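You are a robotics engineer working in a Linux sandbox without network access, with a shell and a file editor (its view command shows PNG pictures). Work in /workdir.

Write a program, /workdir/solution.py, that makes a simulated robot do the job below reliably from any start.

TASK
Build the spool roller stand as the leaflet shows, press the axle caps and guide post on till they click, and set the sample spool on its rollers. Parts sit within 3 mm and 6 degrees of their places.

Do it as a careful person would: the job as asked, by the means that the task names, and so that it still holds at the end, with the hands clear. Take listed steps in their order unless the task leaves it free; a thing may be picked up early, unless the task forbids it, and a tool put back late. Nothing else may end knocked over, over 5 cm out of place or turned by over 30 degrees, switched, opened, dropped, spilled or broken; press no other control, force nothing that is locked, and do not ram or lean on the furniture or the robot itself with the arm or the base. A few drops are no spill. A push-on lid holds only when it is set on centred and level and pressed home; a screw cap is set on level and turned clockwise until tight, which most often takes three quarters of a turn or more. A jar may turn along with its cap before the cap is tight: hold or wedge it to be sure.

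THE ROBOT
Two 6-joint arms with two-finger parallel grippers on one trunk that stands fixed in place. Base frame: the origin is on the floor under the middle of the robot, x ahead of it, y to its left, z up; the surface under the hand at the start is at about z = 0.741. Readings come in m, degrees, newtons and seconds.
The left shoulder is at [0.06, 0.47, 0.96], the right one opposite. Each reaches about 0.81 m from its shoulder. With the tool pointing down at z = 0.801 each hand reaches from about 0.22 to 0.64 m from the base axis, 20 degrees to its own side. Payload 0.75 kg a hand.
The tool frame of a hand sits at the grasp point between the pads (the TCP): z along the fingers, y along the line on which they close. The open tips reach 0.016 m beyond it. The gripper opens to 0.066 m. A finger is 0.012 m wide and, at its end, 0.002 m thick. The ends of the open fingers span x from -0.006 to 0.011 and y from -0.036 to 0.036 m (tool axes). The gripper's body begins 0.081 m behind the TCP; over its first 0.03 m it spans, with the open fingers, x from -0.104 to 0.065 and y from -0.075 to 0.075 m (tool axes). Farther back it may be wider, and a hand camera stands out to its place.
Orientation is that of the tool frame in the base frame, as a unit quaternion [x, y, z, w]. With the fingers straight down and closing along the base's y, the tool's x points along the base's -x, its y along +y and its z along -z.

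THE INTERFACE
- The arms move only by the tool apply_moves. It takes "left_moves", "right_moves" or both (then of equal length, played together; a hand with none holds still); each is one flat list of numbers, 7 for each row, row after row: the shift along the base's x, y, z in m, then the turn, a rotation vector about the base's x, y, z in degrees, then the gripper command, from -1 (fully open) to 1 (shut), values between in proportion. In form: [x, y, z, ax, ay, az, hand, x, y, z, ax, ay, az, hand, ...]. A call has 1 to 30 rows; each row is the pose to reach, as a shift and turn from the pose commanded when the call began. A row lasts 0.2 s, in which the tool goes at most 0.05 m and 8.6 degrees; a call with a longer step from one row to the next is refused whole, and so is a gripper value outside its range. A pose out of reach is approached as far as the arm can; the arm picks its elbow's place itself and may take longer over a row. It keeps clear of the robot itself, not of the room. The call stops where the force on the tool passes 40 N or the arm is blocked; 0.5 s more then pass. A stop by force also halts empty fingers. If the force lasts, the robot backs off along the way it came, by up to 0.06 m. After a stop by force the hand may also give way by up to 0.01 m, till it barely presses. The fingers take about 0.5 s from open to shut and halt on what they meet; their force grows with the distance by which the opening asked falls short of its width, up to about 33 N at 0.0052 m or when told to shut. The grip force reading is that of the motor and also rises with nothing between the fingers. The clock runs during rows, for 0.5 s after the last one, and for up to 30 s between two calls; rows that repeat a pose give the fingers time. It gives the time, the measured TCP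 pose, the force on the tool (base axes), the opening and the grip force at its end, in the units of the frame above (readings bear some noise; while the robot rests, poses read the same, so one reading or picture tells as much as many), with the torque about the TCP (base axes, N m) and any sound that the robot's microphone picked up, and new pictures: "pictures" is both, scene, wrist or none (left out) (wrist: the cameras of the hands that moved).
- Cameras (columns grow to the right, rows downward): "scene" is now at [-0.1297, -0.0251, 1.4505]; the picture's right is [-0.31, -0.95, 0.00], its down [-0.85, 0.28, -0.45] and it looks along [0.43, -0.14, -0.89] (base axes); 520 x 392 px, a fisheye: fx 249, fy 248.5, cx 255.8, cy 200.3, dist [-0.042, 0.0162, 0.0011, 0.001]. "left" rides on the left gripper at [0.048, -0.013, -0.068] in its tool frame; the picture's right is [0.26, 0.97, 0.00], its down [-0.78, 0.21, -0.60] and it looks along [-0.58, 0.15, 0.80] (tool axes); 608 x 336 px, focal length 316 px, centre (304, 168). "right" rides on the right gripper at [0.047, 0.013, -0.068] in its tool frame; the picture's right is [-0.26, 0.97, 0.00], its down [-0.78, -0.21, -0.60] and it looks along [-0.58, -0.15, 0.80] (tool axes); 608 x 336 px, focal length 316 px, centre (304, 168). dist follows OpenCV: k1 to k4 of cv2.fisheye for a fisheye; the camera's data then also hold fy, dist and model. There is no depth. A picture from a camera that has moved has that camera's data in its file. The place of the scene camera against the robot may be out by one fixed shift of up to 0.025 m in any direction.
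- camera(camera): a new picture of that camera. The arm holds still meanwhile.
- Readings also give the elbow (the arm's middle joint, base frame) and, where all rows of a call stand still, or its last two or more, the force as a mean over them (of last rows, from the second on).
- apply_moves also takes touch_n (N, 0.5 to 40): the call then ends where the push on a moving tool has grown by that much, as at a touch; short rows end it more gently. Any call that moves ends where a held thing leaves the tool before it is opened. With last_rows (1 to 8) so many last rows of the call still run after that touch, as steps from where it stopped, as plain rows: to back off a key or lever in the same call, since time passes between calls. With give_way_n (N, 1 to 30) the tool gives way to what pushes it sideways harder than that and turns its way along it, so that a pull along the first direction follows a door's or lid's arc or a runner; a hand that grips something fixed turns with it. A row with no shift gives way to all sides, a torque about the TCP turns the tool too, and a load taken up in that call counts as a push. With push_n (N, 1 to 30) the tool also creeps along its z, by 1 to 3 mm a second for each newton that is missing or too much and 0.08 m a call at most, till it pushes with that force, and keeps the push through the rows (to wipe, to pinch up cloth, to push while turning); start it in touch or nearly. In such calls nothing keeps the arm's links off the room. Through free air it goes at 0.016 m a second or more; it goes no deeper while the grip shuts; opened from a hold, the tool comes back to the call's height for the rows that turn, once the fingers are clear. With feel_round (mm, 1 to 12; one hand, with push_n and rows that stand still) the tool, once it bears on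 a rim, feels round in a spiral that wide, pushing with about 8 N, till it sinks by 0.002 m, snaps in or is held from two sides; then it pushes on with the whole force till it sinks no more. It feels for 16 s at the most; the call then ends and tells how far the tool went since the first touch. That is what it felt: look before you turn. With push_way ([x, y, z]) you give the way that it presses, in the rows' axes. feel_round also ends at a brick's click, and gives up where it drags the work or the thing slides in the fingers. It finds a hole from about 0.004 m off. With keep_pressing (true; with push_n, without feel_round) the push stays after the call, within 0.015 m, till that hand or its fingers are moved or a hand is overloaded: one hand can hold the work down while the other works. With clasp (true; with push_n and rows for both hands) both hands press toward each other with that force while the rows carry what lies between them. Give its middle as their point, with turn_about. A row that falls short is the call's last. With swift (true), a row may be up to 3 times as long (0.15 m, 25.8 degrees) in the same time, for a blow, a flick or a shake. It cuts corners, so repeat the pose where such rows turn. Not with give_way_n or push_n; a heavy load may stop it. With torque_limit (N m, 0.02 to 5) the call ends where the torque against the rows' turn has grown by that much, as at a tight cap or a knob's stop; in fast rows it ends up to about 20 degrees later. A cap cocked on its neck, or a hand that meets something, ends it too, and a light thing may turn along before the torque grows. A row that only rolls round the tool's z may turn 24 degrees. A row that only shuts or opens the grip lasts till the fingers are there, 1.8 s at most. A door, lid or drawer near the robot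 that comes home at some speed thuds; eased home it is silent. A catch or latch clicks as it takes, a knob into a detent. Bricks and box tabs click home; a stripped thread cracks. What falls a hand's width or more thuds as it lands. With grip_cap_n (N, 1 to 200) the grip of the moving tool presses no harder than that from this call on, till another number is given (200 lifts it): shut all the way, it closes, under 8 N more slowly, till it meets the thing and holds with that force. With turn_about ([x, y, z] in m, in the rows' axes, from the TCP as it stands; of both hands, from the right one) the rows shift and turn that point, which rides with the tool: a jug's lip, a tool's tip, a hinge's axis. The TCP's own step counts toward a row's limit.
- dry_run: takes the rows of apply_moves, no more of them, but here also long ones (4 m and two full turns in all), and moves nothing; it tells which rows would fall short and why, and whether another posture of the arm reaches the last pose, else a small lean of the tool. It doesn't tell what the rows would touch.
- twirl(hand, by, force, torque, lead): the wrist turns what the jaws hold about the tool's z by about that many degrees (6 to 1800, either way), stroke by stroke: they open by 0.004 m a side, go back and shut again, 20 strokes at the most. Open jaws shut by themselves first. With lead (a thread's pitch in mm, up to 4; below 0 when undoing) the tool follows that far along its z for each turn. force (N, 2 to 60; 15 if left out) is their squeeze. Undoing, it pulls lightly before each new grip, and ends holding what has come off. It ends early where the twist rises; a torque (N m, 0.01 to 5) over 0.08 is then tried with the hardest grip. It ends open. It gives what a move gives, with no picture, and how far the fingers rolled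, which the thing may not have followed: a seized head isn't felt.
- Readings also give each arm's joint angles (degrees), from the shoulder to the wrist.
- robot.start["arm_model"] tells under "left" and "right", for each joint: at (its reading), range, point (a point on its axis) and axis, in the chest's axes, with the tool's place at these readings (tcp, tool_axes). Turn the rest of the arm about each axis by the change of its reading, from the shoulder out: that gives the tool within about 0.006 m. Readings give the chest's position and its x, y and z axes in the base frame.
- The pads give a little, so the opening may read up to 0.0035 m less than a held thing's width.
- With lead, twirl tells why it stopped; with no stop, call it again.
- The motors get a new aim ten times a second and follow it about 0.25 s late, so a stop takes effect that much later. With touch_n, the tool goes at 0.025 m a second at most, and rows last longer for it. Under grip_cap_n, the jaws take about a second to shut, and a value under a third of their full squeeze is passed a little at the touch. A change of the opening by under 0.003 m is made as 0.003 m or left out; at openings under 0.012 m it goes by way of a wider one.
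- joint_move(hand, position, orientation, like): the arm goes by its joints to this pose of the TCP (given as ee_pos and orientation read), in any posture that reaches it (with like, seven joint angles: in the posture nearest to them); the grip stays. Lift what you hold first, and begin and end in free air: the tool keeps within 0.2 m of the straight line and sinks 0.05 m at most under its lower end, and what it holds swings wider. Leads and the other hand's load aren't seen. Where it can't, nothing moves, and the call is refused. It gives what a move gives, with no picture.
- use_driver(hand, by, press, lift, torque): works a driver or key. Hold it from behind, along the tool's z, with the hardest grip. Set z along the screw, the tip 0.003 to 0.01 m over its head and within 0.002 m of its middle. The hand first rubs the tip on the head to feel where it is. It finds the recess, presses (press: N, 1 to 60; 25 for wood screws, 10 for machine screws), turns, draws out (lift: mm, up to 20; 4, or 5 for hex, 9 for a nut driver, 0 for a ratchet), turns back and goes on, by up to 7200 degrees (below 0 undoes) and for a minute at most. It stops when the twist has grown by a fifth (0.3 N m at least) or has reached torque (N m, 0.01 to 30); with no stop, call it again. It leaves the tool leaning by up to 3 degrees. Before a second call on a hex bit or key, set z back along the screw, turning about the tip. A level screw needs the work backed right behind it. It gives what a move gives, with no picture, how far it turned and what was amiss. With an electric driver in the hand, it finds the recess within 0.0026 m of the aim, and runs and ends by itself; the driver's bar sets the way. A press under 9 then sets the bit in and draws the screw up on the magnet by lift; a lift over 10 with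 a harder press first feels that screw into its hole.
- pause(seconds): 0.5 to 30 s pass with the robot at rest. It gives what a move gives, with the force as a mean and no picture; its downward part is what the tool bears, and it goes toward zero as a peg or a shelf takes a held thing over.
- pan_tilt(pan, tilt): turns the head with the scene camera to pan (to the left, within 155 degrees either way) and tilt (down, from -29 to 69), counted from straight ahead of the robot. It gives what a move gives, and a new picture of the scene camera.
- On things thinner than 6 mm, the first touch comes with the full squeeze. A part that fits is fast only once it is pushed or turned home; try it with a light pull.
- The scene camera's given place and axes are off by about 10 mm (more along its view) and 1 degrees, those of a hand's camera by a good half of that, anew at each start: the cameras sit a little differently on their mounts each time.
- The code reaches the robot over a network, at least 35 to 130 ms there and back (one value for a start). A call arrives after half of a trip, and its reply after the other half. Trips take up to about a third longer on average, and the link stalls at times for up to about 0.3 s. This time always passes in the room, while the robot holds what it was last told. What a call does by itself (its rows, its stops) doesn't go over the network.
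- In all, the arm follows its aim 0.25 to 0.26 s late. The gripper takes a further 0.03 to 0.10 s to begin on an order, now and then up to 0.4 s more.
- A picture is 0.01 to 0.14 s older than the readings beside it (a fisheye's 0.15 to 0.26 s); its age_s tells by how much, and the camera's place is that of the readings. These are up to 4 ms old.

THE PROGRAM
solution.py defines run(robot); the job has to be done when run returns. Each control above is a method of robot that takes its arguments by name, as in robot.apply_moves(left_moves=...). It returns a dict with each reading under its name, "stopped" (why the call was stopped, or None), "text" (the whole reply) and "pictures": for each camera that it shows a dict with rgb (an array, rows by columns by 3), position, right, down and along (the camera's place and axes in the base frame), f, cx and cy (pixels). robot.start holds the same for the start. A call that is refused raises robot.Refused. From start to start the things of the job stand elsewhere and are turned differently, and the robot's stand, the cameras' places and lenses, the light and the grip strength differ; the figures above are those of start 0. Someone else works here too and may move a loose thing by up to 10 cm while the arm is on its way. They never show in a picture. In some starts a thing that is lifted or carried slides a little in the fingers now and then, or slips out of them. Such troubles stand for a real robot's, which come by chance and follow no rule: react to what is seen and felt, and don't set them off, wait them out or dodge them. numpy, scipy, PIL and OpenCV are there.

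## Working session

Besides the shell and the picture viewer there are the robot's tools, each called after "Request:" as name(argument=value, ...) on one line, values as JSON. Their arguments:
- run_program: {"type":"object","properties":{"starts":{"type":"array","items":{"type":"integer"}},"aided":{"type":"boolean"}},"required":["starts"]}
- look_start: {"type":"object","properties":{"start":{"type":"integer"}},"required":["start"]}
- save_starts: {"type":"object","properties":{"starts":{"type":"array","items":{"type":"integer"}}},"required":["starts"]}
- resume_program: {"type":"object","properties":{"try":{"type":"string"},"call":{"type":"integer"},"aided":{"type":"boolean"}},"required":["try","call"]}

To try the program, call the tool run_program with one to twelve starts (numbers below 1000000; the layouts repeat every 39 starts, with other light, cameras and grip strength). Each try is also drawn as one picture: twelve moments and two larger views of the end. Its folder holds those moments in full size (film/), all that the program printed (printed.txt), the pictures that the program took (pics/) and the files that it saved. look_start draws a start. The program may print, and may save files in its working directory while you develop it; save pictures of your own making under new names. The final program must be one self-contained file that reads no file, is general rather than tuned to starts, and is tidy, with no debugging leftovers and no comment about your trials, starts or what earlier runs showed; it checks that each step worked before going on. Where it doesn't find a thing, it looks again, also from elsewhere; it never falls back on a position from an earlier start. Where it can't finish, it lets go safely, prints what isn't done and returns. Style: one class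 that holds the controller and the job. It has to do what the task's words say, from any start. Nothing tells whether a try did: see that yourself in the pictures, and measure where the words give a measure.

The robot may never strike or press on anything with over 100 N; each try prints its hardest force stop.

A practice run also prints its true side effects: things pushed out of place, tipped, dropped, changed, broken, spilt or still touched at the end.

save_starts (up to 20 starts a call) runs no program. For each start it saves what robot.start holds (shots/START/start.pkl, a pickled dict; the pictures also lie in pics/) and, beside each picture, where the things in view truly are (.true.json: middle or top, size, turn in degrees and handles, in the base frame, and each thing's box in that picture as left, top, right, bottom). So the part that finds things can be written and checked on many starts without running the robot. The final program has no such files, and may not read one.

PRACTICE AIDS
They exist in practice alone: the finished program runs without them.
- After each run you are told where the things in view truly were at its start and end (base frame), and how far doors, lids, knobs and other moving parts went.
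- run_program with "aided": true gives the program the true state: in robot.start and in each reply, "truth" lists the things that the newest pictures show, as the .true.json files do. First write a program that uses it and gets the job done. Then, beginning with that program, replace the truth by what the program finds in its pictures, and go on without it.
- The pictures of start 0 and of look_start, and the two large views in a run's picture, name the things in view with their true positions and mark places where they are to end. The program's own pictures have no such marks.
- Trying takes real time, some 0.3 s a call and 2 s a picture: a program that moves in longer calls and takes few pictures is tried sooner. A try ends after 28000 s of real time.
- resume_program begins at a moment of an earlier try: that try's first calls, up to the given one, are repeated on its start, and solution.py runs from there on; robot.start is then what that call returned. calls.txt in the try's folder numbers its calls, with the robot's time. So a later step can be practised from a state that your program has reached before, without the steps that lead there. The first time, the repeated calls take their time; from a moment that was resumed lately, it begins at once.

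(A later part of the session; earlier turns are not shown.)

Request:
run_program(starts=[234,235,236,237,239,240,241,244,245,246,248,249], aided=true)

```text
start 234: the program ran to its end; ended at 2606 s after 1949 calls; force stops 0; side effects: none; picture: runs/104_start234/film.png
truly, at the start (base frame, m): roller stand base middle [0.49, -0.024, 0.744], turned 17.0 degrees; blue bearing middle [0.452, 0.236, 0.752], turned -175.0 degrees; blue bearing middle [0.458, 0.164, 0.752], turned -175.0 degrees; flanged roller middle [0.525, 0.207, 0.754], turned -175.0 degrees; flanged roller middle [0.594, 0.213, 0.754], turned -175.0 degrees; steel axle middle [0.35, -0.217, 0.75], turned -3.0 degrees; steel axle middle [0.403, -0.218, 0.75], turned -3.0 degrees; small sample spool middle [0.511, -0.218, 0.806], turned -2.0 degrees; black axle cap middle [0.423, 0.355, 0.74], turned 75.0 degrees; filament guide post middle [0.327, 0.022, 0.765], turned -114.0 degrees; bearing rack middle [0.495, 0.204, 0.742], turned -85.0 degrees; axle rack middle [0.458, -0.217, 0.741], turned -92.0 degrees; planet gear middle [0.514, -0.374, 0.744], turned -84.0 degrees
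truly, at the end (base frame, m): roller stand base middle [0.33, -0.016, 0.744], turned -98.0 degrees; blue bearing middle [0.395, 0.011, 0.756], turned 7.0 degrees; blue bearing middle [0.315, 0.022, 0.756], turned 16.0 degrees; flanged roller middle [0.39, -0.025, 0.755], turned -10.0 degrees; flanged roller middle [0.31, -0.013, 0.755], turned 173.0 degrees; steel axle middle [0.39, -0.026, 0.755], turned -7.0 degrees; steel axle middle [0.31, -0.015, 0.756], turned 165.0 degrees; small sample spool middle [0.351, -0.019, 0.826], turned -9.0 degrees; black axle cap middle [0.397, 0.027, 0.755], turned 166.0 degrees; filament guide post middle [0.264, -0.007, 0.771], turned -98.0 degrees; ring gear middle [0.411, -0.477, 0.744], turned -91.0 degrees; red bearing middle [0.31, -0.585, 0.735], turned -91.0 degrees; planet gear middle [0.514, -0.374, 0.744], turned -84.0 degrees; planet gear middle [0.538, -0.449, 0.744], turned -91.0 degrees; axle rack middle [0.459, -0.217, 0.741], turned -92.0 degrees; planet gear middle [0.594, -0.39, 0.744], turned -77.0 degrees
1949 calls 152 pics 2606.1 s; real 3588

start 235: the program ran to its end; ended at 1801 s after 1048 calls; force stops 0; side effects: rs axle is still touched; picture: runs/104_start235/film.png
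truly, at the start (base frame, m): roller stand base middle [0.412, 0.032, 0.753], turned -45.0 degrees; blue bearing middle [0.446, 0.337, 0.761], turned 154.0 degrees; blue bearing middle [0.415, 0.272, 0.761], turned 154.0 degrees; blue bearing middle [0.505, 0.308, 0.761], turned 154.0 degrees; blue bearing middle [0.473, 0.244, 0.761], turned 154.0 degrees; flanged roller middle [0.552, 0.245, 0.763], turned 154.0 degrees; flanged roller middle [0.614, 0.214, 0.763], turned 154.0 degrees; steel axle middle [0.378, -0.191, 0.759], turned -10.0 degrees; steel axle middle [0.43, -0.199, 0.759], turned -10.0 degrees; small sample spool middle [0.537, -0.212, 0.815], turned -9.0 degrees; black axle cap middle [0.345, 0.327, 0.749], turned 60.0 degrees; black axle cap middle [0.345, 0.241, 0.749], turned 88.0 degrees; filament guide post middle [0.288, -0.079, 0.774], turned -101.0 degrees; bearing rack middle [0.525, 0.258, 0.751], turned -116.0 degrees; axle rack middle [0.485, -0.204, 0.75], turned -99.0 degrees
truly, at the end (base frame, m): roller stand base middle [0.4, 0.115, 0.753], turned 105.0 degrees; blue bearing middle [0.351, 0.065, 0.764], turned -165.0 degrees; blue bearing middle [0.429, 0.086, 0.764], turned -165.0 degrees; flanged roller middle [0.342, 0.101, 0.763], turned -165.0 degrees; flanged roller middle [0.419, 0.121, 0.763], turned -165.0 degrees; steel axle middle [0.313, 0.207, 1.049], turned -164.0 degrees; steel axle middle [0.45, -0.192, 0.758], turned -10.0 degrees; small sample spool middle [0.56, -0.208, 0.815], turned 170.0 degrees; black axle cap middle [0.345, 0.327, 0.749], turned 60.0 degrees; black axle cap middle [0.345, 0.241, 0.749], turned 88.0 degrees; filament guide post middle [0.288, -0.079, 0.774], turned -101.0 degrees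; axle rack middle [0.504, -0.2, 0.75], turned -100.0 degrees; bearing rack middle [0.524, 0.259, 0.751], turned -116.0 degrees; roller stand leaflet middle [0.776, 0.032, 0.873], turned -95.0 degrees; planet gear middle [0.517, -0.363, 0.753], turned -87.0 degrees
trouble: 6 stopped (right hand): the held thing left the tool; the commanded pose is now the measured one
trouble: 6 the axle slipped out of the fingers
trouble: 6 the axle cannot be gripped
trouble: 6 the axle cannot be gripped
trouble: 6 the base does not show where it should be
trouble: 6 there is no free way for the hand
trouble: 6 there is no free way for the hand
trouble: 6 there is no free way for the hand
trouble: 6 there is no free way for the hand
trouble: 6 there is no free way for the hand
trouble: 6 there is no free way for the hand
Not mounted: axle, axle, axle cap, axle cap, guide post, spool - there is no free way for the hand
trouble: 6 there is no free way for the hand
trouble: 6 there is no free way for the hand
trouble: 6 there is no free way for the hand
Not clear: the hands - there is no free way for the hand
1048 calls 122 pics 1800.8 s; real 2058

start 236: the program ran to its end; ended at 2659 s after 1874 calls; force stops 0; side effects: none; picture: runs/104_start236/film.png
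truly, at the start (base frame, m): roller stand base middle [0.331, -0.004, 0.745], turned -2.0 degrees; blue bearing middle [0.404, 0.276, 0.753], turned 158.0 degrees; blue bearing middle [0.377, 0.209, 0.753], turned 158.0 degrees; blue bearing middle [0.465, 0.252, 0.753], turned 158.0 degrees; blue bearing middle [0.438, 0.185, 0.753], turned 158.0 degrees; flanged roller middle [0.516, 0.192, 0.755], turned 158.0 degrees; flanged roller middle [0.581, 0.166, 0.755], turned 158.0 degrees; steel axle middle [0.394, -0.247, 0.751], turned 9.0 degrees; steel axle middle [0.446, -0.237, 0.751], turned 9.0 degrees; small sample spool middle [0.552, -0.214, 0.807], turned 11.0 degrees; black axle cap middle [0.317, 0.307, 0.742], turned 60.0 degrees; black axle cap middle [0.274, 0.22, 0.742], turned 58.0 degrees; filament guide post middle [0.311, -0.147, 0.766], turned -55.0 degrees; axle rack middle [0.5, -0.224, 0.742], turned -79.0 degrees; bearing rack middle [0.488, 0.203, 0.743], turned -112.0 degrees; planet gear middle [0.486, -0.399, 0.745], turned -86.0 degrees
truly, at the end (base frame, m): roller stand base middle [0.324, -0.005, 0.745], turned -117.0 degrees; blue bearing middle [0.394, -0.001, 0.757], turned -20.0 degrees; blue bearing middle [0.323, 0.035, 0.757], turned -11.0 degrees; flanged roller middle [0.377, -0.033, 0.756], turned -27.0 degrees; flanged roller middle [0.306, 0.003, 0.756], turned 153.0 degrees; steel axle middle [0.377, -0.034, 0.757], turned 153.0 degrees; steel axle middle [0.306, 0.003, 0.757], turned -27.0 degrees; small sample spool middle [0.342, -0.014, 0.827], turned 153.0 degrees; black axle cap middle [0.401, 0.013, 0.757], turned 153.0 degrees; black axle cap middle [0.33, 0.05, 0.757], turned -27.0 degrees; filament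 guide post middle [0.265, 0.025, 0.772], turned -116.0 degrees; ring gear middle [0.379, -0.499, 0.745], turned -93.0 degrees; planet gear middle [0.486, -0.399, 0.745], turned -86.0 degrees; planet gear middle [0.507, -0.475, 0.745], turned -93.0 degrees; red bearing middle [0.276, -0.604, 0.736], turned -93.0 degrees; planet gear middle [0.565, -0.417, 0.745], turned -79.0 degrees
trouble: 6 stopped (right hand): the held thing left the tool; the commanded pose is now the measured one
1874 calls 160 pics 2658.8 s; real 3387

start 237: the program ran to its end; ended at 4213 s after 2930 calls; force stops 7, the hardest at 40 N; side effects: rs axle is still touched; picture: runs/104_start237/film.png
truly, at the start (base frame, m): roller stand base middle [0.458, -0.034, 0.755], turned 111.0 degrees; blue bearing middle [0.41, 0.224, 0.763], turned -174.0 degrees; blue bearing middle [0.418, 0.153, 0.763], turned -174.0 degrees; blue bearing middle [0.475, 0.231, 0.763], turned -174.0 degrees; blue bearing middle [0.483, 0.16, 0.763], turned -174.0 degrees; flanged roller middle [0.548, 0.203, 0.765], turned -174.0 degrees; flanged roller middle [0.618, 0.211, 0.765], turned -174.0 degrees; steel axle middle [0.422, -0.235, 0.761], turned -14.0 degrees; steel axle middle [0.474, -0.246, 0.761], turned -14.0 degrees; small sample spool middle [0.581, -0.266, 0.817], turned -12.0 degrees; filament guide post middle [0.309, -0.135, 0.776], turned -121.0 degrees; bearing rack middle [0.518, 0.2, 0.753], turned -84.0 degrees; axle rack middle [0.529, -0.255, 0.752], turned -102.0 degrees; planet gear middle [0.518, -0.446, 0.755], turned -84.0 degrees; ring gear middle [0.414, -0.549, 0.755], turned -91.0 degrees; planet gear middle [0.597, -0.462, 0.755], turned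 -77.0 degrees
truly, at the end (base frame, m): roller stand base middle [0.348, 0.017, 0.755], turned -127.0 degrees; flanged roller middle [0.396, -0.02, 0.766], turned -37.0 degrees; flanged roller middle [0.333, 0.03, 0.766], turned 143.0 degrees; small sample spool middle [0.59, -0.264, 0.817], turned 168.0 degrees; filament guide post middle [0.373, -0.259, 0.776], turned -150.0 degrees; ring gear middle [0.414, -0.549, 0.755], turned -91.0 degrees; planet gear middle [0.518, -0.446, 0.755], turned -84.0 degrees; blue t-shirt middle [0.503, 0.584, 0.765], its own corners (two of the hem, then the upper outer ends) [[0.452, 0.562, 0.746], [0.507, 0.59, 0.744], [0.534, 0.522, 0.744], [0.461, 0.7, 0.744]], the middle of its top edge [0.549, 0.619, 0.745], 22% lying open; planet gear middle [0.541, -0.521, 0.755], turned -91.0 degrees; red bearing middle [0.314, -0.657, 0.746], turned -91.0 degrees; planet gear middle [0.597, -0.462, 0.755], turned -77.0 degrees; axle rack middle [0.535, -0.252, 0.752], turned -102.0 degrees; bearing rack middle [0.515, 0.203, 0.753], turned -83.0 degrees; planet carrier middle [0.574, -0.62, 0.752], turned -61.0 degrees
trouble: 6 the axle slipped out of the fingers
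trouble: 6 the base does not show where it should be
trouble: 6 the base does not show where it should be
trouble: 7 the axle slipped out of the fingers
trouble: 7 the axle is nowhere to be seen
trouble: 7 the axle is nowhere to be seen
trouble: 7 the axle is nowhere to be seen
trouble: 7 the axle is nowhere to be seen
trouble: 7 the axle is nowhere to be seen
trouble: 7 the axle is nowhere to be seen
trouble: 7 the axle is nowhere to be seen
trouble: 7 the axle is nowhere to be seen
trouble: 7 the axle is nowhere to be seen
trouble: 7 the axle is nowhere to be seen
Not mounted: axle, axle cap, axle cap, guide post, spool - the axle is nowhere to be seen
2930 calls 329 pics 4212.9 s; real 4616

start 239: the program ran to its end; ended at 1890 s after 1453 calls; force stops 0; side effects: none; picture: runs/104_start239/film.png
truly, at the start (base frame, m): roller stand base middle [0.509, 0.058, 0.75], turned -34.0 degrees; blue bearing middle [0.443, 0.272, 0.757], turned -174.0 degrees; blue bearing middle [0.45, 0.2, 0.757], turned -174.0 degrees; blue bearing middle [0.508, 0.278, 0.757], turned -174.0 degrees; blue bearing middle [0.515, 0.207, 0.757], turned -174.0 degrees; flanged roller middle [0.581, 0.25, 0.759], turned -174.0 degrees; flanged roller middle [0.65, 0.257, 0.759], turned -174.0 degrees; steel axle middle [0.509, -0.149, 0.755], turned -4.0 degrees; steel axle middle [0.562, -0.151, 0.755], turned -4.0 degrees; small sample spool middle [0.67, -0.153, 0.811], turned -2.0 degrees; black axle cap middle [0.366, 0.276, 0.746], turned 91.0 degrees; black axle cap middle [0.369, 0.224, 0.746], turned 69.0 degrees; filament guide post middle [0.441, -0.173, 0.771], turned -58.0 degrees; bearing rack middle [0.551, 0.247, 0.748], turned -84.0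 degrees
truly, at the end (base frame, m): roller stand base middle [0.417, 0.022, 0.75], turned -84.0 degrees; blue bearing middle [0.472, 0.064, 0.762], turned 36.0 degrees; blue bearing middle [0.48, -0.006, 0.762], turned -3.0 degrees; blue bearing middle [0.393, 0.056, 0.761], turned 6.0 degrees; flanged roller middle [0.476, 0.029, 0.761], turned -173.0 degrees; flanged roller middle [0.397, 0.021, 0.76], turned -174.0 degrees; steel axle middle [0.476, 0.028, 0.762], turned 6.0 degrees; steel axle middle [0.607, -0.188, 0.746], turned 20.0 degrees; small sample spool middle [0.677, -0.152, 0.811], turned 178.0 degrees; filament guide post middle [0.441, -0.173, 0.771], turned -58.0 degrees; ring gear middle [0.567, -0.489, 0.749], turned -84.0 degrees; red bearing middle [0.481, -0.609, 0.741], turned -84.0 degrees; blue t-shirt middle [0.515, 0.647, 0.759], its own corners (two of the hem, then the upper outer ends) [[0.467, 0.618, 0.741], [0.518, 0.653, 0.739], [0.554, 0.589, 0.739], [0.459, 0.756, 0.739]], the middle of its top edge [0.556, 0.686, 0.739], 22% lying open; bearing rack middle [0.551, 0.248, 0.748], turned -85.0 degrees; planet gear middle [0.657, -0.374, 0.75], turned -77.0 degrees
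trouble: 7 the fingers missed the axle
trouble: 7 the fingers missed the axle
trouble: 7 the fingers missed the axle
trouble: 7 the fingers missed the axle
trouble: 7 the fingers missed the axle
trouble: 7 the fingers missed the axle
trouble: 7 the fingers missed the axle
trouble: 7 the fingers missed the axle
trouble: 7 the fingers missed the axle
trouble: 7 the fingers missed the axle
trouble: 7 the fingers missed the axle
Not mounted: axle, axle cap, axle cap, guide post, spool - the fingers missed the axle
1453 calls 120 pics 1889.7 s; real 2387

start 240: the program ran to its end; ended at 2663 s after 1809 calls; force stops 4, the hardest at 40 N; side effects: none; picture: runs/104_start240/film.png
truly, at the start (base frame, m): roller stand base middle [0.374, -0.031, 0.747], turned 69.0 degrees; blue bearing middle [0.405, 0.162, 0.755], turned -160.0 degrees; blue bearing middle [0.43, 0.094, 0.755], turned -160.0 degrees; blue bearing middle [0.466, 0.184, 0.755], turned -160.0 degrees; blue bearing middle [0.491, 0.117, 0.755], turned -160.0 degrees; flanged roller middle [0.544, 0.175, 0.757], turned -160.0 degrees; flanged roller middle [0.609, 0.2, 0.757], turned -160.0 degrees; steel axle middle [0.414, -0.253, 0.753], turned -16.0 degrees; steel axle middle [0.465, -0.266, 0.753], turned -16.0 degrees; small sample spool middle [0.571, -0.29, 0.809], turned -14.0 degrees; black axle cap middle [0.315, 0.248, 0.744], turned 88.0 degrees; filament guide post middle [0.342, -0.175, 0.768], turned -72.0 degrees; bearing rack middle [0.516, 0.165, 0.745], turned -70.0 degrees; axle rack middle [0.519, -0.277, 0.744], turned -104.0 degrees; planet gear middle [0.499, -0.449, 0.747], turned -86.0 degrees
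truly, at the end (base frame, m): roller stand base middle [0.342, 0.032, 0.747], turned -134.0 degrees; blue bearing middle [0.41, 0.016, 0.759], turned -38.0 degrees; blue bearing middle [0.352, 0.072, 0.759], turned -30.0 degrees; flanged roller middle [0.386, -0.009, 0.758], turned -43.0 degrees; flanged roller middle [0.326, 0.045, 0.758], turned -44.0 degrees; steel axle middle [0.384, -0.01, 0.759], turned -53.0 degrees; steel axle middle [0.326, 0.045, 0.759], turned -43.0 degrees; small sample spool middle [0.356, 0.018, 0.829], turned 137.0 degrees; black axle cap middle [0.362, 0.083, 0.758], turned -41.0 degrees; black axle cap middle [0.421, 0.028, 0.759], turned 139.0 degrees; filament guide post middle [0.293, 0.078, 0.774], turned -134.0 degrees; ring gear middle [0.393, -0.548, 0.747], turned -93.0 degrees; planet gear middle [0.499, -0.449, 0.747], turned -86.0 degrees; planet gear middle [0.52, -0.525, 0.747], turned -93.0 degrees; red bearing middle [0.289, -0.654, 0.738], turned -93.0 degrees; blue t-shirt middle [0.516, 0.582, 0.757], its own corners (two of the hem, then the upper outer ends) [[0.465, 0.561, 0.738], [0.521, 0.587, 0.737], [0.546, 0.518, 0.736], [0.478, 0.699, 0.736]], the middle of its top edge [0.564, 0.614, 0.737], 22% lying open
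1809 calls 150 pics 2663.3 s; real 3368

start 241: the program ran to its end; ended at 1073 s after 574 calls; force stops 0; side effects: none; picture: runs/104_start241/film.png
truly, at the start (base frame, m): roller stand base middle [0.568, -0.018, 0.759], turned 13.0 degrees; blue bearing middle [0.368, 0.198, 0.767], turned -179.0 degrees; blue bearing middle [0.369, 0.126, 0.767], turned -179.0 degrees; blue bearing middle [0.433, 0.199, 0.767], turned -179.0 degrees; blue bearing middle [0.434, 0.127, 0.767], turned -179.0 degrees; flanged roller middle [0.503, 0.163, 0.769], turned -179.0 degrees; flanged roller middle [0.573, 0.164, 0.769], turned -179.0 degrees; steel axle middle [0.423, -0.268, 0.765], turned -2.0 degrees; steel axle middle [0.476, -0.268, 0.765], turned -2.0 degrees; small sample spool middle [0.585, -0.266, 0.821], turned 0.0 degrees; filament guide post middle [0.34, -0.236, 0.78], turned -113.0 degrees; bearing rack middle [0.473, 0.163, 0.757], turned -89.0 degrees; axle rack middle [0.531, -0.266, 0.756], turned -90.0 degrees
truly, at the end (base frame, m): roller stand base middle [0.419, -0.015, 0.759], turned 29.0 degrees; blue bearing middle [0.358, 0.019, 0.77], turned -61.0 degrees; blue bearing middle [0.421, 0.055, 0.77], turned -61.0 degrees; blue bearing middle [0.397, -0.05, 0.771], turned -61.0 degrees; blue bearing middle [0.46, -0.015, 0.771], turned -61.0 degrees; flanged roller middle [0.39, 0.037, 0.769], turned -61.0 degrees; flanged roller middle [0.428, -0.033, 0.77], turned -61.0 degrees; steel axle middle [0.423, -0.268, 0.765], turned -2.0 degrees; steel axle middle [0.476, -0.268, 0.765], turned -2.0 degrees; small sample spool middle [0.585, -0.266, 0.821], turned 0.0 degrees; filament guide post middle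 [0.34, -0.236, 0.78], turned -113.0 degrees; blue t-shirt middle [0.411, 0.577, 0.768], its own corners (two of the hem, then the upper outer ends) [[0.364, 0.548, 0.75], [0.415, 0.583, 0.748], [0.451, 0.519, 0.748], [0.355, 0.686, 0.748]], the middle of its top edge [0.452, 0.617, 0.748], 22% lying open; ring gear middle [0.473, -0.558, 0.759], turned -83.0 degrees; planet gear middle [0.562, -0.443, 0.759], turned -76.0 degrees; axle rack middle [0.531, -0.266, 0.756], turned -90.0 degrees; red bearing middle [0.388, -0.679, 0.75], turned -83.0 degrees
trouble: 6 the axle cannot be gripped
trouble: 6 the axle cannot be gripped
trouble: 6 the axle cannot be gripped
trouble: 6 the axle cannot be gripped
trouble: 6 the axle cannot be gripped
trouble: 6 the axle cannot be gripped
trouble: 6 the axle cannot be gripped
trouble: 6 the axle cannot be gripped
trouble: 6 the axle cannot be gripped
trouble: 6 the axle cannot be gripped
trouble: 6 the axle cannot be gripped
Not mounted: axle, axle, axle cap, axle cap, guide post, spool - the axle cannot be gripped
574 calls 88 pics 1072.5 s; real 1178

start 244: the program ran to its end; ended at 1525 s after 971 calls; force stops 0; side effects: none; picture: runs/104_start244/film.png
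truly, at the start (base frame, m): roller stand base middle [0.368, 0.034, 0.755], turned 41.0 degrees; blue bearing middle [0.454, 0.353, 0.762], turned 158.0 degrees; blue bearing middle [0.426, 0.286, 0.762], turned 158.0 degrees; blue bearing middle [0.514, 0.328, 0.762], turned 158.0 degrees; blue bearing middle [0.487, 0.262, 0.762], turned 158.0 degrees; flanged roller middle [0.565, 0.269, 0.764], turned 158.0 degrees; flanged roller middle [0.63, 0.242, 0.764], turned 158.0 degrees; steel axle middle [0.351, -0.181, 0.76], turned -3.0 degrees; steel axle middle [0.404, -0.182, 0.76], turned -3.0 degrees; small sample spool middle [0.512, -0.18, 0.816], turned -1.0 degrees; black axle cap middle [0.308, 0.31, 0.751], turned 74.0 degrees; black axle cap middle [0.36, 0.294, 0.751], turned 68.0 degrees; filament guide post middle [0.271, -0.075, 0.776], turned -84.0 degrees; axle rack middle [0.459, -0.179, 0.752], turned -91.0 degrees; planet gear middle [0.473, -0.362, 0.755], turned -88.0 degrees; bearing rack middle [0.537, 0.28, 0.753], turned -112.0 degrees
truly, at the end (base frame, m): roller stand base middle [0.4, 0.058, 0.755], turned -91.0 degrees; blue bearing middle [0.461, 0.094, 0.766], turned -1.0 degrees; blue bearing middle [0.46, 0.022, 0.766], turned -1.0 degrees; blue bearing middle [0.381, 0.094, 0.766], turned -1.0 degrees; blue bearing middle [0.38, 0.023, 0.766], turned -1.0 degrees; flanged roller middle [0.46, 0.057, 0.765], turned -1.0 degrees; flanged roller middle [0.38, 0.058, 0.765], turned -1.0 degrees; steel axle middle [0.357, -0.233, 0.757], turned -177.0 degrees; steel axle middle [0.412, -0.177, 0.76], turned 179.0 degrees; small sample spool middle [0.523, -0.177, 0.816], turned 179.0 degrees; filament guide post middle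 [0.271, -0.075, 0.776], turned -84.0 degrees; ring gear middle [0.362, -0.457, 0.754], turned -95.0 degrees; planet gear middle [0.473, -0.362, 0.755], turned -88.0 degrees; planet gear middle [0.491, -0.439, 0.755], turned -95.0 degrees; red bearing middle [0.254, -0.557, 0.746], turned -95.0 degrees; planet carrier middle [0.516, -0.54, 0.752], turned -65.0 degrees
trouble: 6 the fingers missed the axle
trouble: 6 the fingers missed the axle
trouble: 6 the fingers missed the axle
trouble: 6 the fingers missed the axle
trouble: 6 the fingers missed the axle
trouble: 6 the fingers missed the axle
trouble: 6 the fingers missed the axle
trouble: 6 the fingers missed the axle
trouble: 6 the fingers missed the axle
trouble: 6 the fingers missed the axle
trouble: 6 stopped (right hand): the held thing left the tool; the commanded pose is now the measured one
Not mounted: axle, axle, axle cap, axle cap, guide post, spool - stopped (right hand): the held thing left the tool; the commanded pose is now the measured one
971 calls 110 pics 1524.7 s; real 1496

start 245: the program ran to its end; ended at 2852 s after 2034 calls; force stops 1, the hardest at 40 N; side effects: none; picture: runs/104_start245/film.png
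truly, at the start (base frame, m): roller stand base middle [0.425, -0.035, 0.756], turned -19.0 degrees; blue bearing middle [0.384, 0.201, 0.763], turned -167.0 degrees; blue bearing middle [0.4, 0.131, 0.763], turned -167.0 degrees; blue bearing middle [0.447, 0.215, 0.763], turned -167.0 degrees; blue bearing middle [0.463, 0.145, 0.763], turned -167.0 degrees; flanged roller middle [0.523, 0.196, 0.765], turned -167.0 degrees; flanged roller middle [0.592, 0.211, 0.765], turned -167.0 degrees; steel axle middle [0.404, -0.231, 0.761], turned -7.0 degrees; steel axle middle [0.457, -0.236, 0.761], turned -7.0 degrees; small sample spool middle [0.565, -0.243, 0.817], turned -6.0 degrees; black axle cap middle [0.29, 0.238, 0.752], turned 110.0 degrees; black axle cap middle [0.324, 0.031, 0.752], turned 84.0 degrees; filament guide post middle [0.323, -0.103, 0.777], turned -59.0 degrees; bearing rack middle [0.494, 0.189, 0.754], turned -77.0 degrees; axle rack middle [0.512, -0.238, 0.753], turned -96.0 degrees
truly, at the end (base frame, m): roller stand base middle [0.316, 0.026, 0.756], turned -131.0 degrees; blue bearing middle [0.385, 0.014, 0.767], turned -30.0 degrees; blue bearing middle [0.324, 0.066, 0.767], turned 120.0 degrees; flanged roller middle [0.362, -0.014, 0.767], turned -41.0 degrees; flanged roller middle [0.301, 0.039, 0.766], turned -41.0 degrees; steel axle middle [0.361, -0.014, 0.767], turned -40.0 degrees; steel axle middle [0.301, 0.038, 0.767], turned -41.0 degrees; small sample spool middle [0.333, 0.015, 0.838], turned 139.0 degrees; black axle cap middle [0.395, 0.026, 0.767], turned 137.0 degrees; black axle cap middle [0.335, 0.078, 0.767], turned 138.0 degrees; filament guide post middle [0.266, 0.07, 0.783], turned 50.0 degrees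; ring gear middle [0.403, -0.529, 0.755], turned -92.0 degrees; planet gear middle [0.508, -0.428, 0.756], turned -85.0 degrees; planet gear middle [0.53, -0.504, 0.756], turned -92.0 degrees; red bearing middle [0.301, -0.636, 0.747], turned -92.0 degrees; blue t-shirt middle [0.51, 0.602, 0.765], its own corners (two of the hem, then the upper outer ends) [[0.459, 0.581, 0.746], [0.515, 0.608, 0.745], [0.541, 0.54, 0.744], [0.471, 0.719, 0.745]], the middle of its top edge [0.557, 0.636, 0.745], 22% lying open
trouble: 6 the axle slipped out of the fingers
trouble: 7 the base does not show where it should be
2034 calls 164 pics 2851.5 s; real 3498

start 246: the program ran to its end; ended at 2561 s after 1796 calls; force stops 0; side effects: none; picture: runs/104_start246/film.png
truly, at the start (base frame, m): roller stand base middle [0.444, -0.046, 0.752], turned -107.0 degrees; blue bearing middle [0.413, 0.212, 0.759], turned -160.0 degrees; blue bearing middle [0.438, 0.145, 0.759], turned -160.0 degrees; blue bearing middle [0.474, 0.235, 0.759], turned -160.0 degrees; blue bearing middle [0.499, 0.167, 0.759], turned -160.0 degrees; flanged roller middle [0.552, 0.225, 0.761], turned -160.0 degrees; flanged roller middle [0.618, 0.249, 0.761], turned -160.0 degrees; steel axle middle [0.392, -0.245, 0.757], turned -6.0 degrees; steel axle middle [0.445, -0.249, 0.757], turned -6.0 degrees; small sample spool middle [0.553, -0.254, 0.813], turned -4.0 degrees; filament guide post middle [0.284, -0.068, 0.773], turned -107.0 degrees; bearing rack middle [0.524, 0.215, 0.75], turned -70.0 degrees; axle rack middle [0.5, -0.25, 0.749], turned -94.0 degrees; planet gear middle [0.507, -0.426, 0.752], turned -86.0 degrees
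truly, at the end (base frame, m): roller stand base middle [0.341, 0.02, 0.752], turned -113.0 degrees; blue bearing middle [0.411, 0.029, 0.763], turned -9.0 degrees; blue bearing middle [0.337, 0.06, 0.763], turned 139.0 degrees; flanged roller middle [0.397, -0.004, 0.762], turned -23.0 degrees; flanged roller middle [0.323, 0.027, 0.763], turned -24.0 degrees; steel axle middle [0.396, -0.005, 0.763], turned -23.0 degrees; steel axle middle [0.323, 0.026, 0.763], turned 156.0 degrees; small sample spool middle [0.36, 0.013, 0.834], turned -23.0 degrees; black axle cap middle [0.343, 0.075, 0.763], turned 153.0 degrees; black axle cap middle [0.417, 0.044, 0.763], turned 155.0 degrees; filament guide post middle [0.28, 0.046, 0.779], turned -112.0 degrees; ring gear middle [0.4, -0.526, 0.751], turned -93.0 degrees; planet gear middle [0.507, -0.426, 0.752], turned -86.0 degrees; planet gear middle [0.528, -0.503, 0.752], turned -93.0 degrees; red bearing middle [0.296, -0.63, 0.743], turned -93.0 degrees; axle rack middle [0.502, -0.25, 0.749], turned -94.0 degrees
trouble: 7 stopped (right hand): the held thing left the tool; the commanded pose is now the measured one
1796 calls 154 pics 2561.4 s; real 3246

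start 248: the program ran to its end; ended at 3325 s after 2275 calls; force stops 2, the hardest at 40 N; side effects: none; picture: runs/104_start248/film.png
truly, at the start (base frame, m): roller stand base middle [0.611, 0.112, 0.762], turned 99.0 degrees; blue bearing middle [0.404, 0.309, 0.77], turned -160.0 degrees; blue bearing middle [0.428, 0.241, 0.77], turned -160.0 degrees; blue bearing middle [0.465, 0.331, 0.77], turned -160.0 degrees; blue bearing middle [0.489, 0.263, 0.77], turned -160.0 degrees; flanged roller middle [0.543, 0.32, 0.772], turned -160.0 degrees; flanged roller middle [0.609, 0.343, 0.772], turned -160.0 degrees; steel axle middle [0.458, -0.168, 0.768], turned 13.0 degrees; steel axle middle [0.509, -0.154, 0.768], turned 13.0 degrees; small sample spool middle [0.613, -0.124, 0.824], turned 15.0 degrees; black axle cap middle [0.431, 0.152, 0.758], turned 84.0 degrees; filament guide post middle [0.358, 0.068, 0.783], turned -99.0 degrees; bearing rack middle [0.515, 0.31, 0.76], turned -70.0 degrees; axle rack middle [0.561, -0.138, 0.759], turned -75.0 degrees
truly, at the end (base frame, m): roller stand base middle [0.389, 0.028, 0.762], turned -140.0 degrees; blue bearing middle [0.455, 0.004, 0.774], turned -46.0 degrees; blue bearing middle [0.403, 0.066, 0.773], turned 110.0 degrees; flanged roller middle [0.428, -0.018, 0.773], turned 129.0 degrees; flanged roller middle [0.376, 0.043, 0.773], turned -52.0 degrees; steel axle middle [0.426, -0.02, 0.773], turned 130.0 degrees; steel axle middle [0.375, 0.042, 0.773], turned -50.0 degrees; small sample spool middle [0.403, 0.013, 0.844], turned 130.0 degrees; black axle cap middle [0.416, 0.076, 0.773], turned 129.0 degrees; black axle cap middle [0.467, 0.014, 0.773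], turned 129.0 degrees; filament guide post middle [0.346, 0.079, 0.789], turned -141.0 degrees; ring gear middle [0.466, -0.421, 0.762], turned -88.0 degrees; red bearing middle [0.372, -0.535, 0.753], turned -88.0 degrees; bearing rack middle [0.513, 0.311, 0.76], turned -71.0 degrees; planet gear middle [0.564, -0.312, 0.762], turned -81.0 degrees; planet gear middle [0.592, -0.386, 0.762], turned -88.0 degrees
trouble: 6 stopped in row 9 (right hand): the held thing left the tool; the commanded pose is now the measured one
trouble: 7 stopped (right hand): the held thing left the tool; the commanded pose is now the measured one
2275 calls 175 pics 3324.6 s; real 4368

start 249: the program ran to its end; ended at 2538 s after 1696 calls; force stops 6, the hardest at 49 N; side effects: none; picture: runs/104_start249/film.png
truly, at the start (base frame, m): roller stand base middle [0.468, -0.05, 0.743], turned 174.0 degrees; blue bearing middle [0.378, 0.207, 0.751], turned 175.0 degrees; blue bearing middle [0.372, 0.135, 0.751], turned 175.0 degrees; blue bearing middle [0.443, 0.202, 0.751], turned 175.0 degrees; blue bearing middle [0.437, 0.13, 0.751], turned 175.0 degrees; flanged roller middle [0.51, 0.16, 0.753], turned 175.0 degrees; flanged roller middle [0.579, 0.154, 0.753], turned 175.0 degrees; steel axle middle [0.354, -0.241, 0.749], turned -8.0 degrees; steel axle middle [0.407, -0.247, 0.749], turned -8.0 degrees; small sample spool middle [0.515, -0.256, 0.805], turned -7.0 degrees; black axle cap middle [0.359, 0.02, 0.74], turned 63.0 degrees; filament guide post middle [0.289, -0.114, 0.764], turned -57.0 degrees; axle rack middle [0.462, -0.25, 0.74], turned -97.0 degrees; bearing rack middle [0.48, 0.162, 0.741], turned -95.0 degrees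; planet gear middle [0.444, -0.442, 0.743], turned -89.0 degrees; planet gear middle [0.522, -0.466, 0.743], turned -82.0 degrees
truly, at the end (base frame, m): roller stand base middle [0.316, -0.042, 0.743], turned -123.0 degrees; blue bearing middle [0.319, -0.001, 0.755], turned -33.0 degrees; flanged roller middle [0.634, 0.049, 0.753], turned 167.0 degrees; flanged roller middle [0.703, 0.035, 0.753], turned 167.0 degrees; steel axle middle [0.354, -0.241, 0.749], turned -8.0 degrees; steel axle middle [0.407, -0.247, 0.749], turned -8.0 degrees; small sample spool middle [0.515, -0.256, 0.805], turned -7.0 degrees; black axle cap middle [0.289, 0.098, 0.74], turned 99.0 degrees; filament guide post middle [0.284, 0.144, 0.764], turned -91.0 degrees; ring gear middle [0.332, -0.536, 0.743], turned -96.0 degrees; planet gear middle [0.444, -0.442, 0.743], turned -89.0 degrees; planet gear middle [0.461, -0.519, 0.743], turned -96.0 degrees; planet gear middle [0.522, -0.466, 0.743], turned -82.0 degrees; axle rack middle [0.462, -0.25, 0.74], turned -97.0 degrees; blue t-shirt middle [0.519, 0.585, 0.753], its own corners (two of the hem, then the upper outer ends) [[0.467, 0.568, 0.734], [0.524, 0.591, 0.733], [0.545, 0.52, 0.732], [0.488, 0.704, 0.732]], the middle of its top edge [0.568, 0.615, 0.733], 22% lying open; planet carrier middle [0.485, -0.62, 0.74], turned -66.0 degrees
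trouble: 0 the fingers missed the bearing
trouble: 0 the fingers missed the bearing
trouble: 0 the fingers missed the bearing
trouble: 0 the fingers missed the bearing
trouble: 0 the fingers missed the bearing
trouble: 0 the fingers missed the bearing
trouble: 1 the fingers missed the bearing
trouble: 1 the bearing does not go in
trouble: 4 the roller lies askew in the fingers
trouble: 4 the fingers missed the roller
trouble: 4 stopped in row 3 (left hand): the force on the tool passed its limit at 45 N (the readings are from after the stop); the commanded pose is now the measured one
trouble: 4 the roller cannot be gripped
trouble: 4 the fingers missed the roller
trouble: 4 the roller cannot be gripped
trouble: 4 stopped (left hand): the force on the tool passed its limit at 49 N (the readings are from after the stop); the commanded pose is now the measured one
trouble: 4 stopped (left hand): the force on the tool passed its limit at 40 N (the readings are from after the stop); the commanded pose is now the measured one
trouble: 4 stopped (left hand): the force on the tool passed its limit at 43 N (the readings are from after the stop); the commanded pose is now the measured one
trouble: 4 stopped (left hand): the force on the tool passed its limit at 40 N (the readings are from after the stop); the commanded pose is now the measured one
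trouble: 4 stopped (left hand): the force on the tool passed its limit at 40 N (the readings are from after the stop); the commanded pose is now the measured one
Not mounted: roller, roller, axle, axle, axle cap, axle cap, guide post, spool - stopped (left hand): the force on the tool passed its limit at 40 N (the readings are from after the stop); the commanded pose is now the measured one
1696 calls 185 pics 2538.3 s; real 2311
```

```bash
cd /workdir; for r in 234 235 236 237 239 240 241 244 245 246 248; do echo "== $r"; python3 tools/ax.py 104_start$r 2>&1 | cut -c1-200 | head -7; done
```

```text
== 234
 
588 S L [68x 0:96.1..24j:15.5] s6 [16.4 -0.3 -0.1] 1.8 P866 s6 [-0.1 -0.7 -0.] 1.6 
1075 S L [78x 0:96.7..19:15.4] s7 [17.9 -0.2 0.3] 1.2 P1354 s7 [0. 0.6 0.3] 0.5
== 235
 
544 S L ! held thing left tool; comma rf s6 [98.8 9.1 -18.3] 8.5 
660 S [19x 0:104.8..22:100.1] !axle slipped out of fingers 
830 S rf !axle cannot be gripped rf 
910 S !axle cannot be gripped rf 
974 S L !base does not show where it  !there is no free way for han !there is no free way for han !there is no free way for han !there is no free way for han !there is no free way for han !there is no
== 236
 
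612 S ! held thing left tool; comma rf 
655 S L [80x 0:95.8..24j:16.8] s6 [16.6 0. 0.3] 1.5 P974 s6 [-0.2 0.8 0.2] 1.3 
1111 S L [62x 0:95.5..23:15.6] s7 [16.7 0.2 -0.3] 1.3 P1328 s7 [-0.2 0.2 0.1] 0.5
== 237
 
643 S L [36x 0:97.0..5:96.6] L [8x 0:95.5..2:93.9] !axle slipped out of fingers rf s6 [88.6 -1.6 -12.3] 9.3 
947 S [104x 0:92.1..16:13.9] s6 [13.4 -0.5 -1.7] 4.1 P1425 !base does not show where it  s6 [13.3 -0.5 -1.6] 3.5 s4 [0.3 1.1 2.4] 4.9 P1452 [11x 0:3.9..16:2.5] P1494 !base does not show where it  s6 [
1706 S L [32x 0:98.0..5:95.7] L [41x 0:94.2..5:93.5] L [7x 0:95.0..0:81.1] !axle slipped out of fingers rf !axle is nowhere to be seen rf !axle is nowhere to be seen rf !axle is nowhere to be seen rf 
== 239
 
605 S L [91x 0:96.6..13:16.1] s6 [16.5 -0.1 0.7] 1.3 P1067 s6 [0.2 -0.3 0.6] 0.6 
1206 S !fingers missed axle 
1227 S !fingers missed axle 
1251 S !fingers missed axle 
1270 S !fingers missed axle 
1294 S !fingers missed axle 
== 240
 
608 S L [57x 0:94.3..23:16.8] s6 [16.7 -0.1 0.7] 2.0 P861 s6 [0.1 0.2 0.3] 0.8 
998 S L [93x 0:96.1..14:17.0] s7 [16.4 0.1 1.1] 0.7 P1282 s7 [-0.1 0.2 0.2] 0.2
== 241
 
551 S !axle cannot be gripped 
554 S !axle cannot be gripped 
556 S !axle cannot be gripped 
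558 S !axle cannot be gripped 
560 S !axle cannot be gripped 
562 S !axle cannot be gripped 
== 244
 
577 S !fingers missed axle 
602 S !fingers missed axle 
635 S !fingers missed axle 
677 S !fingers missed axle 
728 S !fingers missed axle 
750 S !fingers missed axle 
== 245
 
627 S L [37x 0:96.5..5:94.4] L [33x 0:96.1..24:60.1] !axle slipped out of fingers s6 [53.4 1.4 -8.9] 11.6 
951 S [33x 0:52.8..14:13.4] s6 [13.8 0. 0.6] 2.1 P1087 s6 [0.2 0.3 1.3] 0.3 
1218 S L [51x 0:95.0..12:16.8] s7 [19.3 0.6 0.6] 1.0 P1414 !base does not show where it  s7 [19.3 0.4 0.7] 0.8 s5 [0. 0.1 0.5] 0.2 P1465 s7 [0. 0.4 -0.4] 0.2
== 246
 
605 S L [58x 0:96.2..21:16.0] s6 [16.5 0.5 1.] 1.7 P867 s6 [0. -0.1 0.5] 1.0 
1021 S ! held thing left tool; comma rf 
1056 S L [62x 0:96.0..24:16.3] s7 [16.3 0.4 0.3] 1.5 P1278 s7 [-0. 0.6 0.3] 0.5
== 248
 
597 S L ! in row 9 held thing left to rf 
641 S L [73x 0:96.2..20:16.3] s6 [17.7 0. 0.9] 1.8 P983 s6 [10.1 1.7 2.1] 1.9 s4 [-0.4 0.3 1.2] 2.0 P1144 s6 [5.4 1.2 2.] 1.2 s4 [-0.2 0.6 1.2] 2.0 P1289 [12x 0:0.8..16:-2.9] P1325 s6 [0.1 1.1 1.9] 2.
1453 S ! held thing left tool; comma rf 
1488 S L [61x 0:96.3..21:16.8] s7 [16.9 0.3 0.6] 1.9 P1715 s7 [0.1 0.3 0.1] 0.5
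```

```bash
cd /workdir; cat src/60_plan.py src/70_control.py
```

```text
# ---------------------------------------------------------------- planning

BACK_OFF = pose(-Z * 45 * MM)
LIFT = Z * 32 * MM
RUN_UP = 8 * MM
HOLD_DOWN, TABLE_GRIP = 24, 11


def hand_bodies(tool, opening):
    return [(shape, tool) for shape in hand_shapes(opening)]


def is_clear(side, tool, opening, obstacles, table, margin=0.5 * MM, loads=()):
    """Whether hand, forearm and loads keep a margin from the table and from (shape, pose) obstacles."""
    bodies = hand_bodies(tool, opening) + [(shape, tool @ T) for shape, T in loads]
    if min(apply(T, shape.corners)[:, 2].min() for shape, T in bodies) < table + margin:
        return False
    forearm = np.linspace(*chain(side, inverse(side, tool))[2:4, :3, 3], 12)
    return not any(any(collide(shape, T, other, U, margin) for shape, T in bodies)
                   or touches(other, apply(inv(U), forearm), 45 * MM) for other, U in obstacles)


def make_station(kind, poses, way_out, table, obstacles, seat=()):
    """A place where a thing is gripped or let go in any of these poses, with the strain of each hand and grip.

    The bodies of the seat may touch the thing, but not the hand.
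    """
    tools = poses @ np.array([grip.tool for grip in kind.grips])[:, None]
    upright = tools[..., 2, 2] < -0.5
    way = np.array([tools[upright], tools[upright] @ BACK_OFF, pose(way_out) @ tools[upright]])
    costs = np.full((2,) + upright.shape, np.inf)
    costs[:, upright] = [strain(side, way).max(0) for side in HANDS]
    return Record(kind=kind, poses=poses, way_out=way_out, table=table, obstacles=obstacles, seat=list(seat),
                  costs=costs, checked=np.zeros(costs.shape, bool))


def serves(side, grip, T, station):
    """Whether the hand gets to and from a thing at pose T, both empty and with the thing."""
    tool, shape, bodies = T @ grip.tool, station.kind.shape, station.seat + station.obstacles
    carried = [pose(station.way_out * share) @ tool for share in (1, 0.5)]
    loads = [(shape, inv(grip.tool))] if station.way_out.any() else []
    return (is_clear(side, carried[0], grip.opening, station.obstacles, station.table, 4 * MM, loads)
            and all(is_clear(side, U, grip.opening, bodies + [(shape, T)], station.table) for U in (tool, tool @ BACK_OFF))
            and all(is_clear(side, U, round(grip.width / MM), bodies, 0, 2 * MM) for U in (tool, *carried)))


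def grip_costs(*stations):
    """For each hand and grip, the least cost of serving all stations that is not ruled out yet."""
    return sum(station.costs.min(2) for station in stations) + [grip.cost for grip in stations[0].kind.grips]


def choose_grip(*stations, limit=np.inf):
    """The best hand and grip that serve all stations, with the thing's pose at each; or None."""
    while True:
        costs = grip_costs(*stations)
        hand, number = np.unravel_index(costs.argmin(), costs.shape)
        plan = Record(cost=costs.min(), side=HANDS[hand], grip=stations[0].kind.grips[number], poses=[])
        if not plan.cost < limit:
            return None
        for station in stations:
            choice = hand, number, station.costs[hand, number].argmin()
            plan.poses.append(station.poses[choice[2]])
            if not (station.checked[choice] or serves(plan.side, plan.grip, plan.poses[-1], station)):
                station.costs[choice] = np.inf
                break
            station.checked[choice] = True
        else:
            return plan


def choose_touch(side, grips, base, obstacles, table, other_hand=()):
    """The easiest of these grips on the stand that a hand has room for, or None."""
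    plans = [Record(side=side, grip=grip, way=base @ grip.tool @ np.array([np.eye(4), BACK_OFF])) for grip in grips]
    for plan in plans:
        plan.cost = strain(side, plan.way).max() - 2 * (1 + plan.way[0, 2, 2]) + plan.grip.cost
    return next((plan for plan in sorted(plans, key=lambda plan: plan.cost) if plan.cost < np.inf
                 and all(is_clear(side, T, plan.grip.opening, other_hand, 0, 6 * MM)
                         and is_clear(side, T, plan.grip.opening, obstacles, table) for T in plan.way)), None)


def thrust(step, base, pusher):
    """The most newtons with which one hand can push a step's part while the other holds the base down."""
    line = apply(base, step.seat[:3, 3]), base[:3, :3] @ step.way
    return min(strength(pusher, *line), strength(HANDS[pusher == 'left'], *line) + TABLE_GRIP)


def slideway(start, goal, obstacles):
    """Poses along which the base slides past all obstacles, turning all along, early or late; or None."""
    step = gap(start, goal)
    count = 2 + int(max(norm(step[:3]) / (20 * MM), norm(step[3:]) / (12 * DEG)))
    even, early, late = np.linspace(0, 1, count), *np.clip(np.linspace((0, -1), (2, 1), 2 * count), 0, 1).T
    for shares in (even, even), (early, late), (late, early):
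        way = [moved(start, step * np.repeat(share, 3)) for share in zip(*shares)][1:]
        if not any(collide(BASE.shape, T, shape, U, 2 * MM) for T in way for shape, U in obstacles):
            return way
    return None


def free_spots(kind, outline, obstacles, table, pitch, rests):
    """The poses in which a thing stands apart from all obstacles, with its middle inside an outline."""
    def cells(points):
        return np.clip(points[..., :2] / (2 * MM) + 600, 0, 1199).astype(np.int32)

    inside, taken = np.zeros((2, 1200, 1200), np.uint8)
    cv2.fillConvexPoly(inside, cv2.convexHull(cells(outline)), 1)
    for shape, T in obstacles:
        cv2.fillConvexPoly(taken, cv2.convexHull(cells(apply(T, shape.corners))), 1)
    firm, free = ~grown(1 - inside, 6).T, ~grown(taken, 5).T
    middles = np.array([(x, y, table) for x, y in product(np.arange(-1, 1, pitch), repeat=2)])
    poses = np.array([pose(middle) @ rests for middle in middles[firm[tuple(cells(middles).T)]]]).reshape(-1, 4, 4)
    rim = np.array(list(product(*np.linspace(kind.shape.low, kind.shape.high, 7).T)))
    return np.array([T for T in poses if free[tuple(cells(apply(T, rim)).T)].all()])


# ---------------------------------------------------------------- the controller and the job

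OPEN = 66
PLATE = 3.6 * MM
PARKED = {side: at(330, y, 1040, Y * 180) for side, y in zip(HANDS, (420, -420))}
ON_TABLE = certainty((20, 20, 0.3, 0.15, 0.15, 10))
ANYHOW = certainty((30, 30, 30, 5, 5, 10))
IN_PLACE = certainty((3, 3, 0.4, 0.2, 0.2, 3))
SLID = certainty((1, 1, 0.01, 0.01, 0.01, 1))
BETWEEN_HANDS = certainty((0.4, 0.4, 0.3, 0.2, 0.2, 0.2))


class Builder:
    """Moves the arms, keeps track of the things on the table and works through the leaflet."""

    def __init__(self, robot):
        self.robot, self.table, self.things, self.fence = robot, 0.741, [], [(TRUNK, np.eye(4))]
        self.base, self.parts, self.outline, self.done, self.clicked = None, [], None, 0, False
        self.arms = {}
        for side in HANDS:
            picture = robot.start['pictures'][side]
            camera = frame(picture['position'], np.array(picture['along']), picture['down'])
            self.arms[side] = Record(
                side=side, mount=inv(forward(side, read_joints(side, robot.start))) @ camera, pose=np.eye(4),
                offset=np.zeros(6), sureness=np.diag(np.radians([1, 0.4, 0.6, 2, 1.5, 3]) ** -2),
                bias=np.zeros(6), drag=np.zeros(6), lessons=0, push=np.zeros(6), opening=OPEN,
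                load=None, engaged=False)
        self.read(robot.start)

    # ------------------------------------------------------------ moving

    def other(self, arm):
        return self.arms[HANDS[arm.side == 'left']]

    def listen(self, reply):
        self.clicked |= 'snap' in reply['text'] or 'click' in reply['text']
        return reply

    def read(self, reply):
        self.reply = self.listen(reply)
        for side, arm in self.arms.items():
            before, arm.q = arm.pose, read_joints(side, reply) + arm.offset
            arm.pose, arm.width = forward(side, arm.q), reply[side + '_grip_width']
            if arm.load:
                self.shift(arm.load, arm.pose @ inv(before) @ arm.load.pose)

    def command(self, arm, q, way):
        """The motor angles that bring the soft joints to q against weight, friction and the wanted push."""
        push = arm.push + wrench(Z * (arm.load.kind.weight if arm.load else 0))
        return q - arm.offset + lead(arm.side, q, push) + arm.bias + way * (friction(arm.side, q) + arm.drag)

    def aim_at(self, arm, aim):
        """Sends the motors to these angles outright, which is more exact than by rows."""
        T = forward(arm.side, aim)
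        self.read(self.robot.joint_move(hand=arm.side, position=T[:3, 3].tolist(),
                                        orientation=Rotation.from_matrix(T[:3, :3]).as_quat().tolist(),
                                        like=self.reply[arm.side + '_joint angles']))
        arm.aim = aim

    def anchor(self, arm):
        """Tells an arm to stay where it is, so that later rows start from a known command."""
        arm.push = np.zeros(6)
        self.aim_at(arm, self.command(arm, arm.q, 0))

    def heed_stop(self, arm):
        stopped = self.reply['stopped']
        if stopped:
            self.anchor(arm)
            self.anchor(self.other(arm))
            raise RuntimeError(stopped)

    def send(self, arm, path):
        """Plays motor angles, a row each."""
        for first in range(0, len(path), 30):
            aims = path[first:first + 30]
            steps = np.array([gap(forward(arm.side, arm.aim), forward(arm.side, aim)) for aim in aims])
            rows = np.c_[steps[:, :3], steps[:, 3:] / DEG, np.full(len(aims), 1 - 2 * arm.opening / OPEN)]
            self.read(self.robot.apply_moves(**{arm.side + '_moves': rows.ravel().tolist()}))
            arm.aim = aims[-1]
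            self.heed_stop(arm)

    def hop(self, arm, aim):
        """Makes a short move."""
        try:
            self.aim_at(arm, aim)
            self.heed_stop(arm)
        except self.robot.Refused:
            self.send(arm, np.linspace(arm.aim, aim, 4 + int(row_count(arm.side, arm.aim, aim)))[1:])

    def drive(self, arm, q, free=True):
        """Moves an arm straight to joint angles. In free air, what it misses by teaches its bias and drag."""
        way = np.sign(q - arm.q) * (abs(q - arm.q) > 0.03 * DEG)
        first, last = self.command(arm, arm.q, way), self.command(arm, q, way)
        rows = row_count(arm.side, first, last)
        if rows > 0.1 and abs(first - arm.aim).max() > 0.5 * DEG:
            self.hop(arm, first)
        if rows < 0.5:
            self.hop(arm, last)
        else:
            shares = (1 - np.cos(np.linspace(0, np.pi, 3 + int(1.6 * rows)))) / 2
            self.send(arm, first + np.outer(shares[1:], last - first))
            arm.lessons = 0
        if free:
            arm.lessons += 1
            miss = np.clip(q - arm.q, -0.5 * DEG, 0.5 * DEG) / (min(arm.lessons + 3, 9) if rows < 0.5 else 9)
            arm.bias += miss * abs(way)
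            arm.drag += 0.6 * miss * way

    def joints_for(self, arm, T, focus):
        """Joint angles for a tool pose. A slight change is made without the elbow, and is exact at the focus."""
        q = inverse(arm.side, T)
        if abs(q[2] - arm.q[2]) < 0.8 * DEG:
            rows = jacobian(arm.side, q, focus) * np.repeat([1, 0.03], 3)[:, None]
            q += (arm.q[2] - q[2]) * np.insert(-np.linalg.pinv(np.delete(rows, 2, 1)) @ rows[:, 2], 2, 1)
        return q

    def glide(self, arm, T, stride=15 * MM, within=np.inf, focus=None, free=True):
        """Moves the tool along a line in strides, then corrects till the focus is within so much of its place."""
        focus = apply(T, FINGERTIPS) if focus is None else focus
        start, step = arm.pose, gap(arm.pose, T)
        for share in np.linspace(0, 1, 2 + int(norm(step[:3]) / stride))[1:]:
            U = moved(start, step * share)
            self.drive(arm, self.joints_for(arm, U, focus), free)
        for attempt in range(12):
            if norm(apply(arm.pose @ inv(T), focus) - focus) < within * (1 + attempt / 10):
                break
            self.drive(arm, self.joints_for(arm, T, focus), free)

    def route(self, arm, goal, margin=15 * MM, swerve=0 * X):
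        """Joint angles along the lowest way to a tool pose that keeps a margin from everything, or None."""
        loads = placed(self.group(arm.load), inv(arm.pose) @ arm.load.pose) if arm.load else []
        obstacles = self.bodies(arm.load) + self.fence + self.hand(self.other(arm))
        ends = np.array([apply(T, FINGERTIPS) for T in (arm.pose, goal)])
        for shy, height in product((0, 0.04), (0, 0.08, 0.11, 0.15, 0.2, 0.26, 0.32)):
            knots = [arm.q, inverse(arm.side, goal)]
            for T in arm.pose, goal:
                rise = self.table + height - T[2, 3]
                if rise > 0:
                    home, apart = unit(np.array([SHOULDER[arm.side] - T[:3, 3], (T - self.other(arm).pose)[:3, 3]]))
                    above = pose(rise * (Z + swerve) + (0.25 * rise * home + shy * apart) * [1, 1, 0]) @ T
                    knots.insert(-1, np.clip(inverse(arm.side, above), JOINT_LOW, JOINT_HIGH))
            tools = (forward(arm.side, q) for a, b in zip(knots, knots[1:])
                     for q in np.linspace(a, b, 2 + int(2 * row_count(arm.side, a, b)))[1:])
            if all(is_clear(arm.side, T, round(arm.width / MM), obstacles, self.table,
                            min(margin, 0.2 * norm(ends - apply(T, FINGERTIPS), axis=1).min()), loads) for T in tools):
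                return knots[1:]
        return None

    def travel(self, arm, goal):
        knots = self.route(arm, goal)
        if knots is None:
            self.glide(arm, pose(LIFT) @ arm.pose)
            options = product((15 * MM, 7 * MM, 2 * MM, 0), 0.4 * np.array([0 * X, X, Y, -X, -Y]))
            knots = next(filter(None, (self.route(arm, goal, *option) for option in options)), None)
        if knots is None:
            raise RuntimeError('there is no free way for the hand')
        for q in knots:
            self.drive(arm, q)

    def park(self, arm):
        """Takes an arm out of the way, after the other one if that one hems it in."""
        other = self.other(arm)
        if norm(gap(arm.pose, PARKED[arm.side])) > 0.05:
            if not other.engaged and not self.route(arm, PARKED[arm.side]):
                self.travel(other, PARKED[other.side])
            self.travel(arm, PARKED[arm.side])

    def set_fingers(self, arm, opening):
        """Opens the fingers to so many millimetres; 0 grips."""
        if opening != arm.opening:
            arm.opening = opening
            self.send(arm, [arm.aim] * 3)
```

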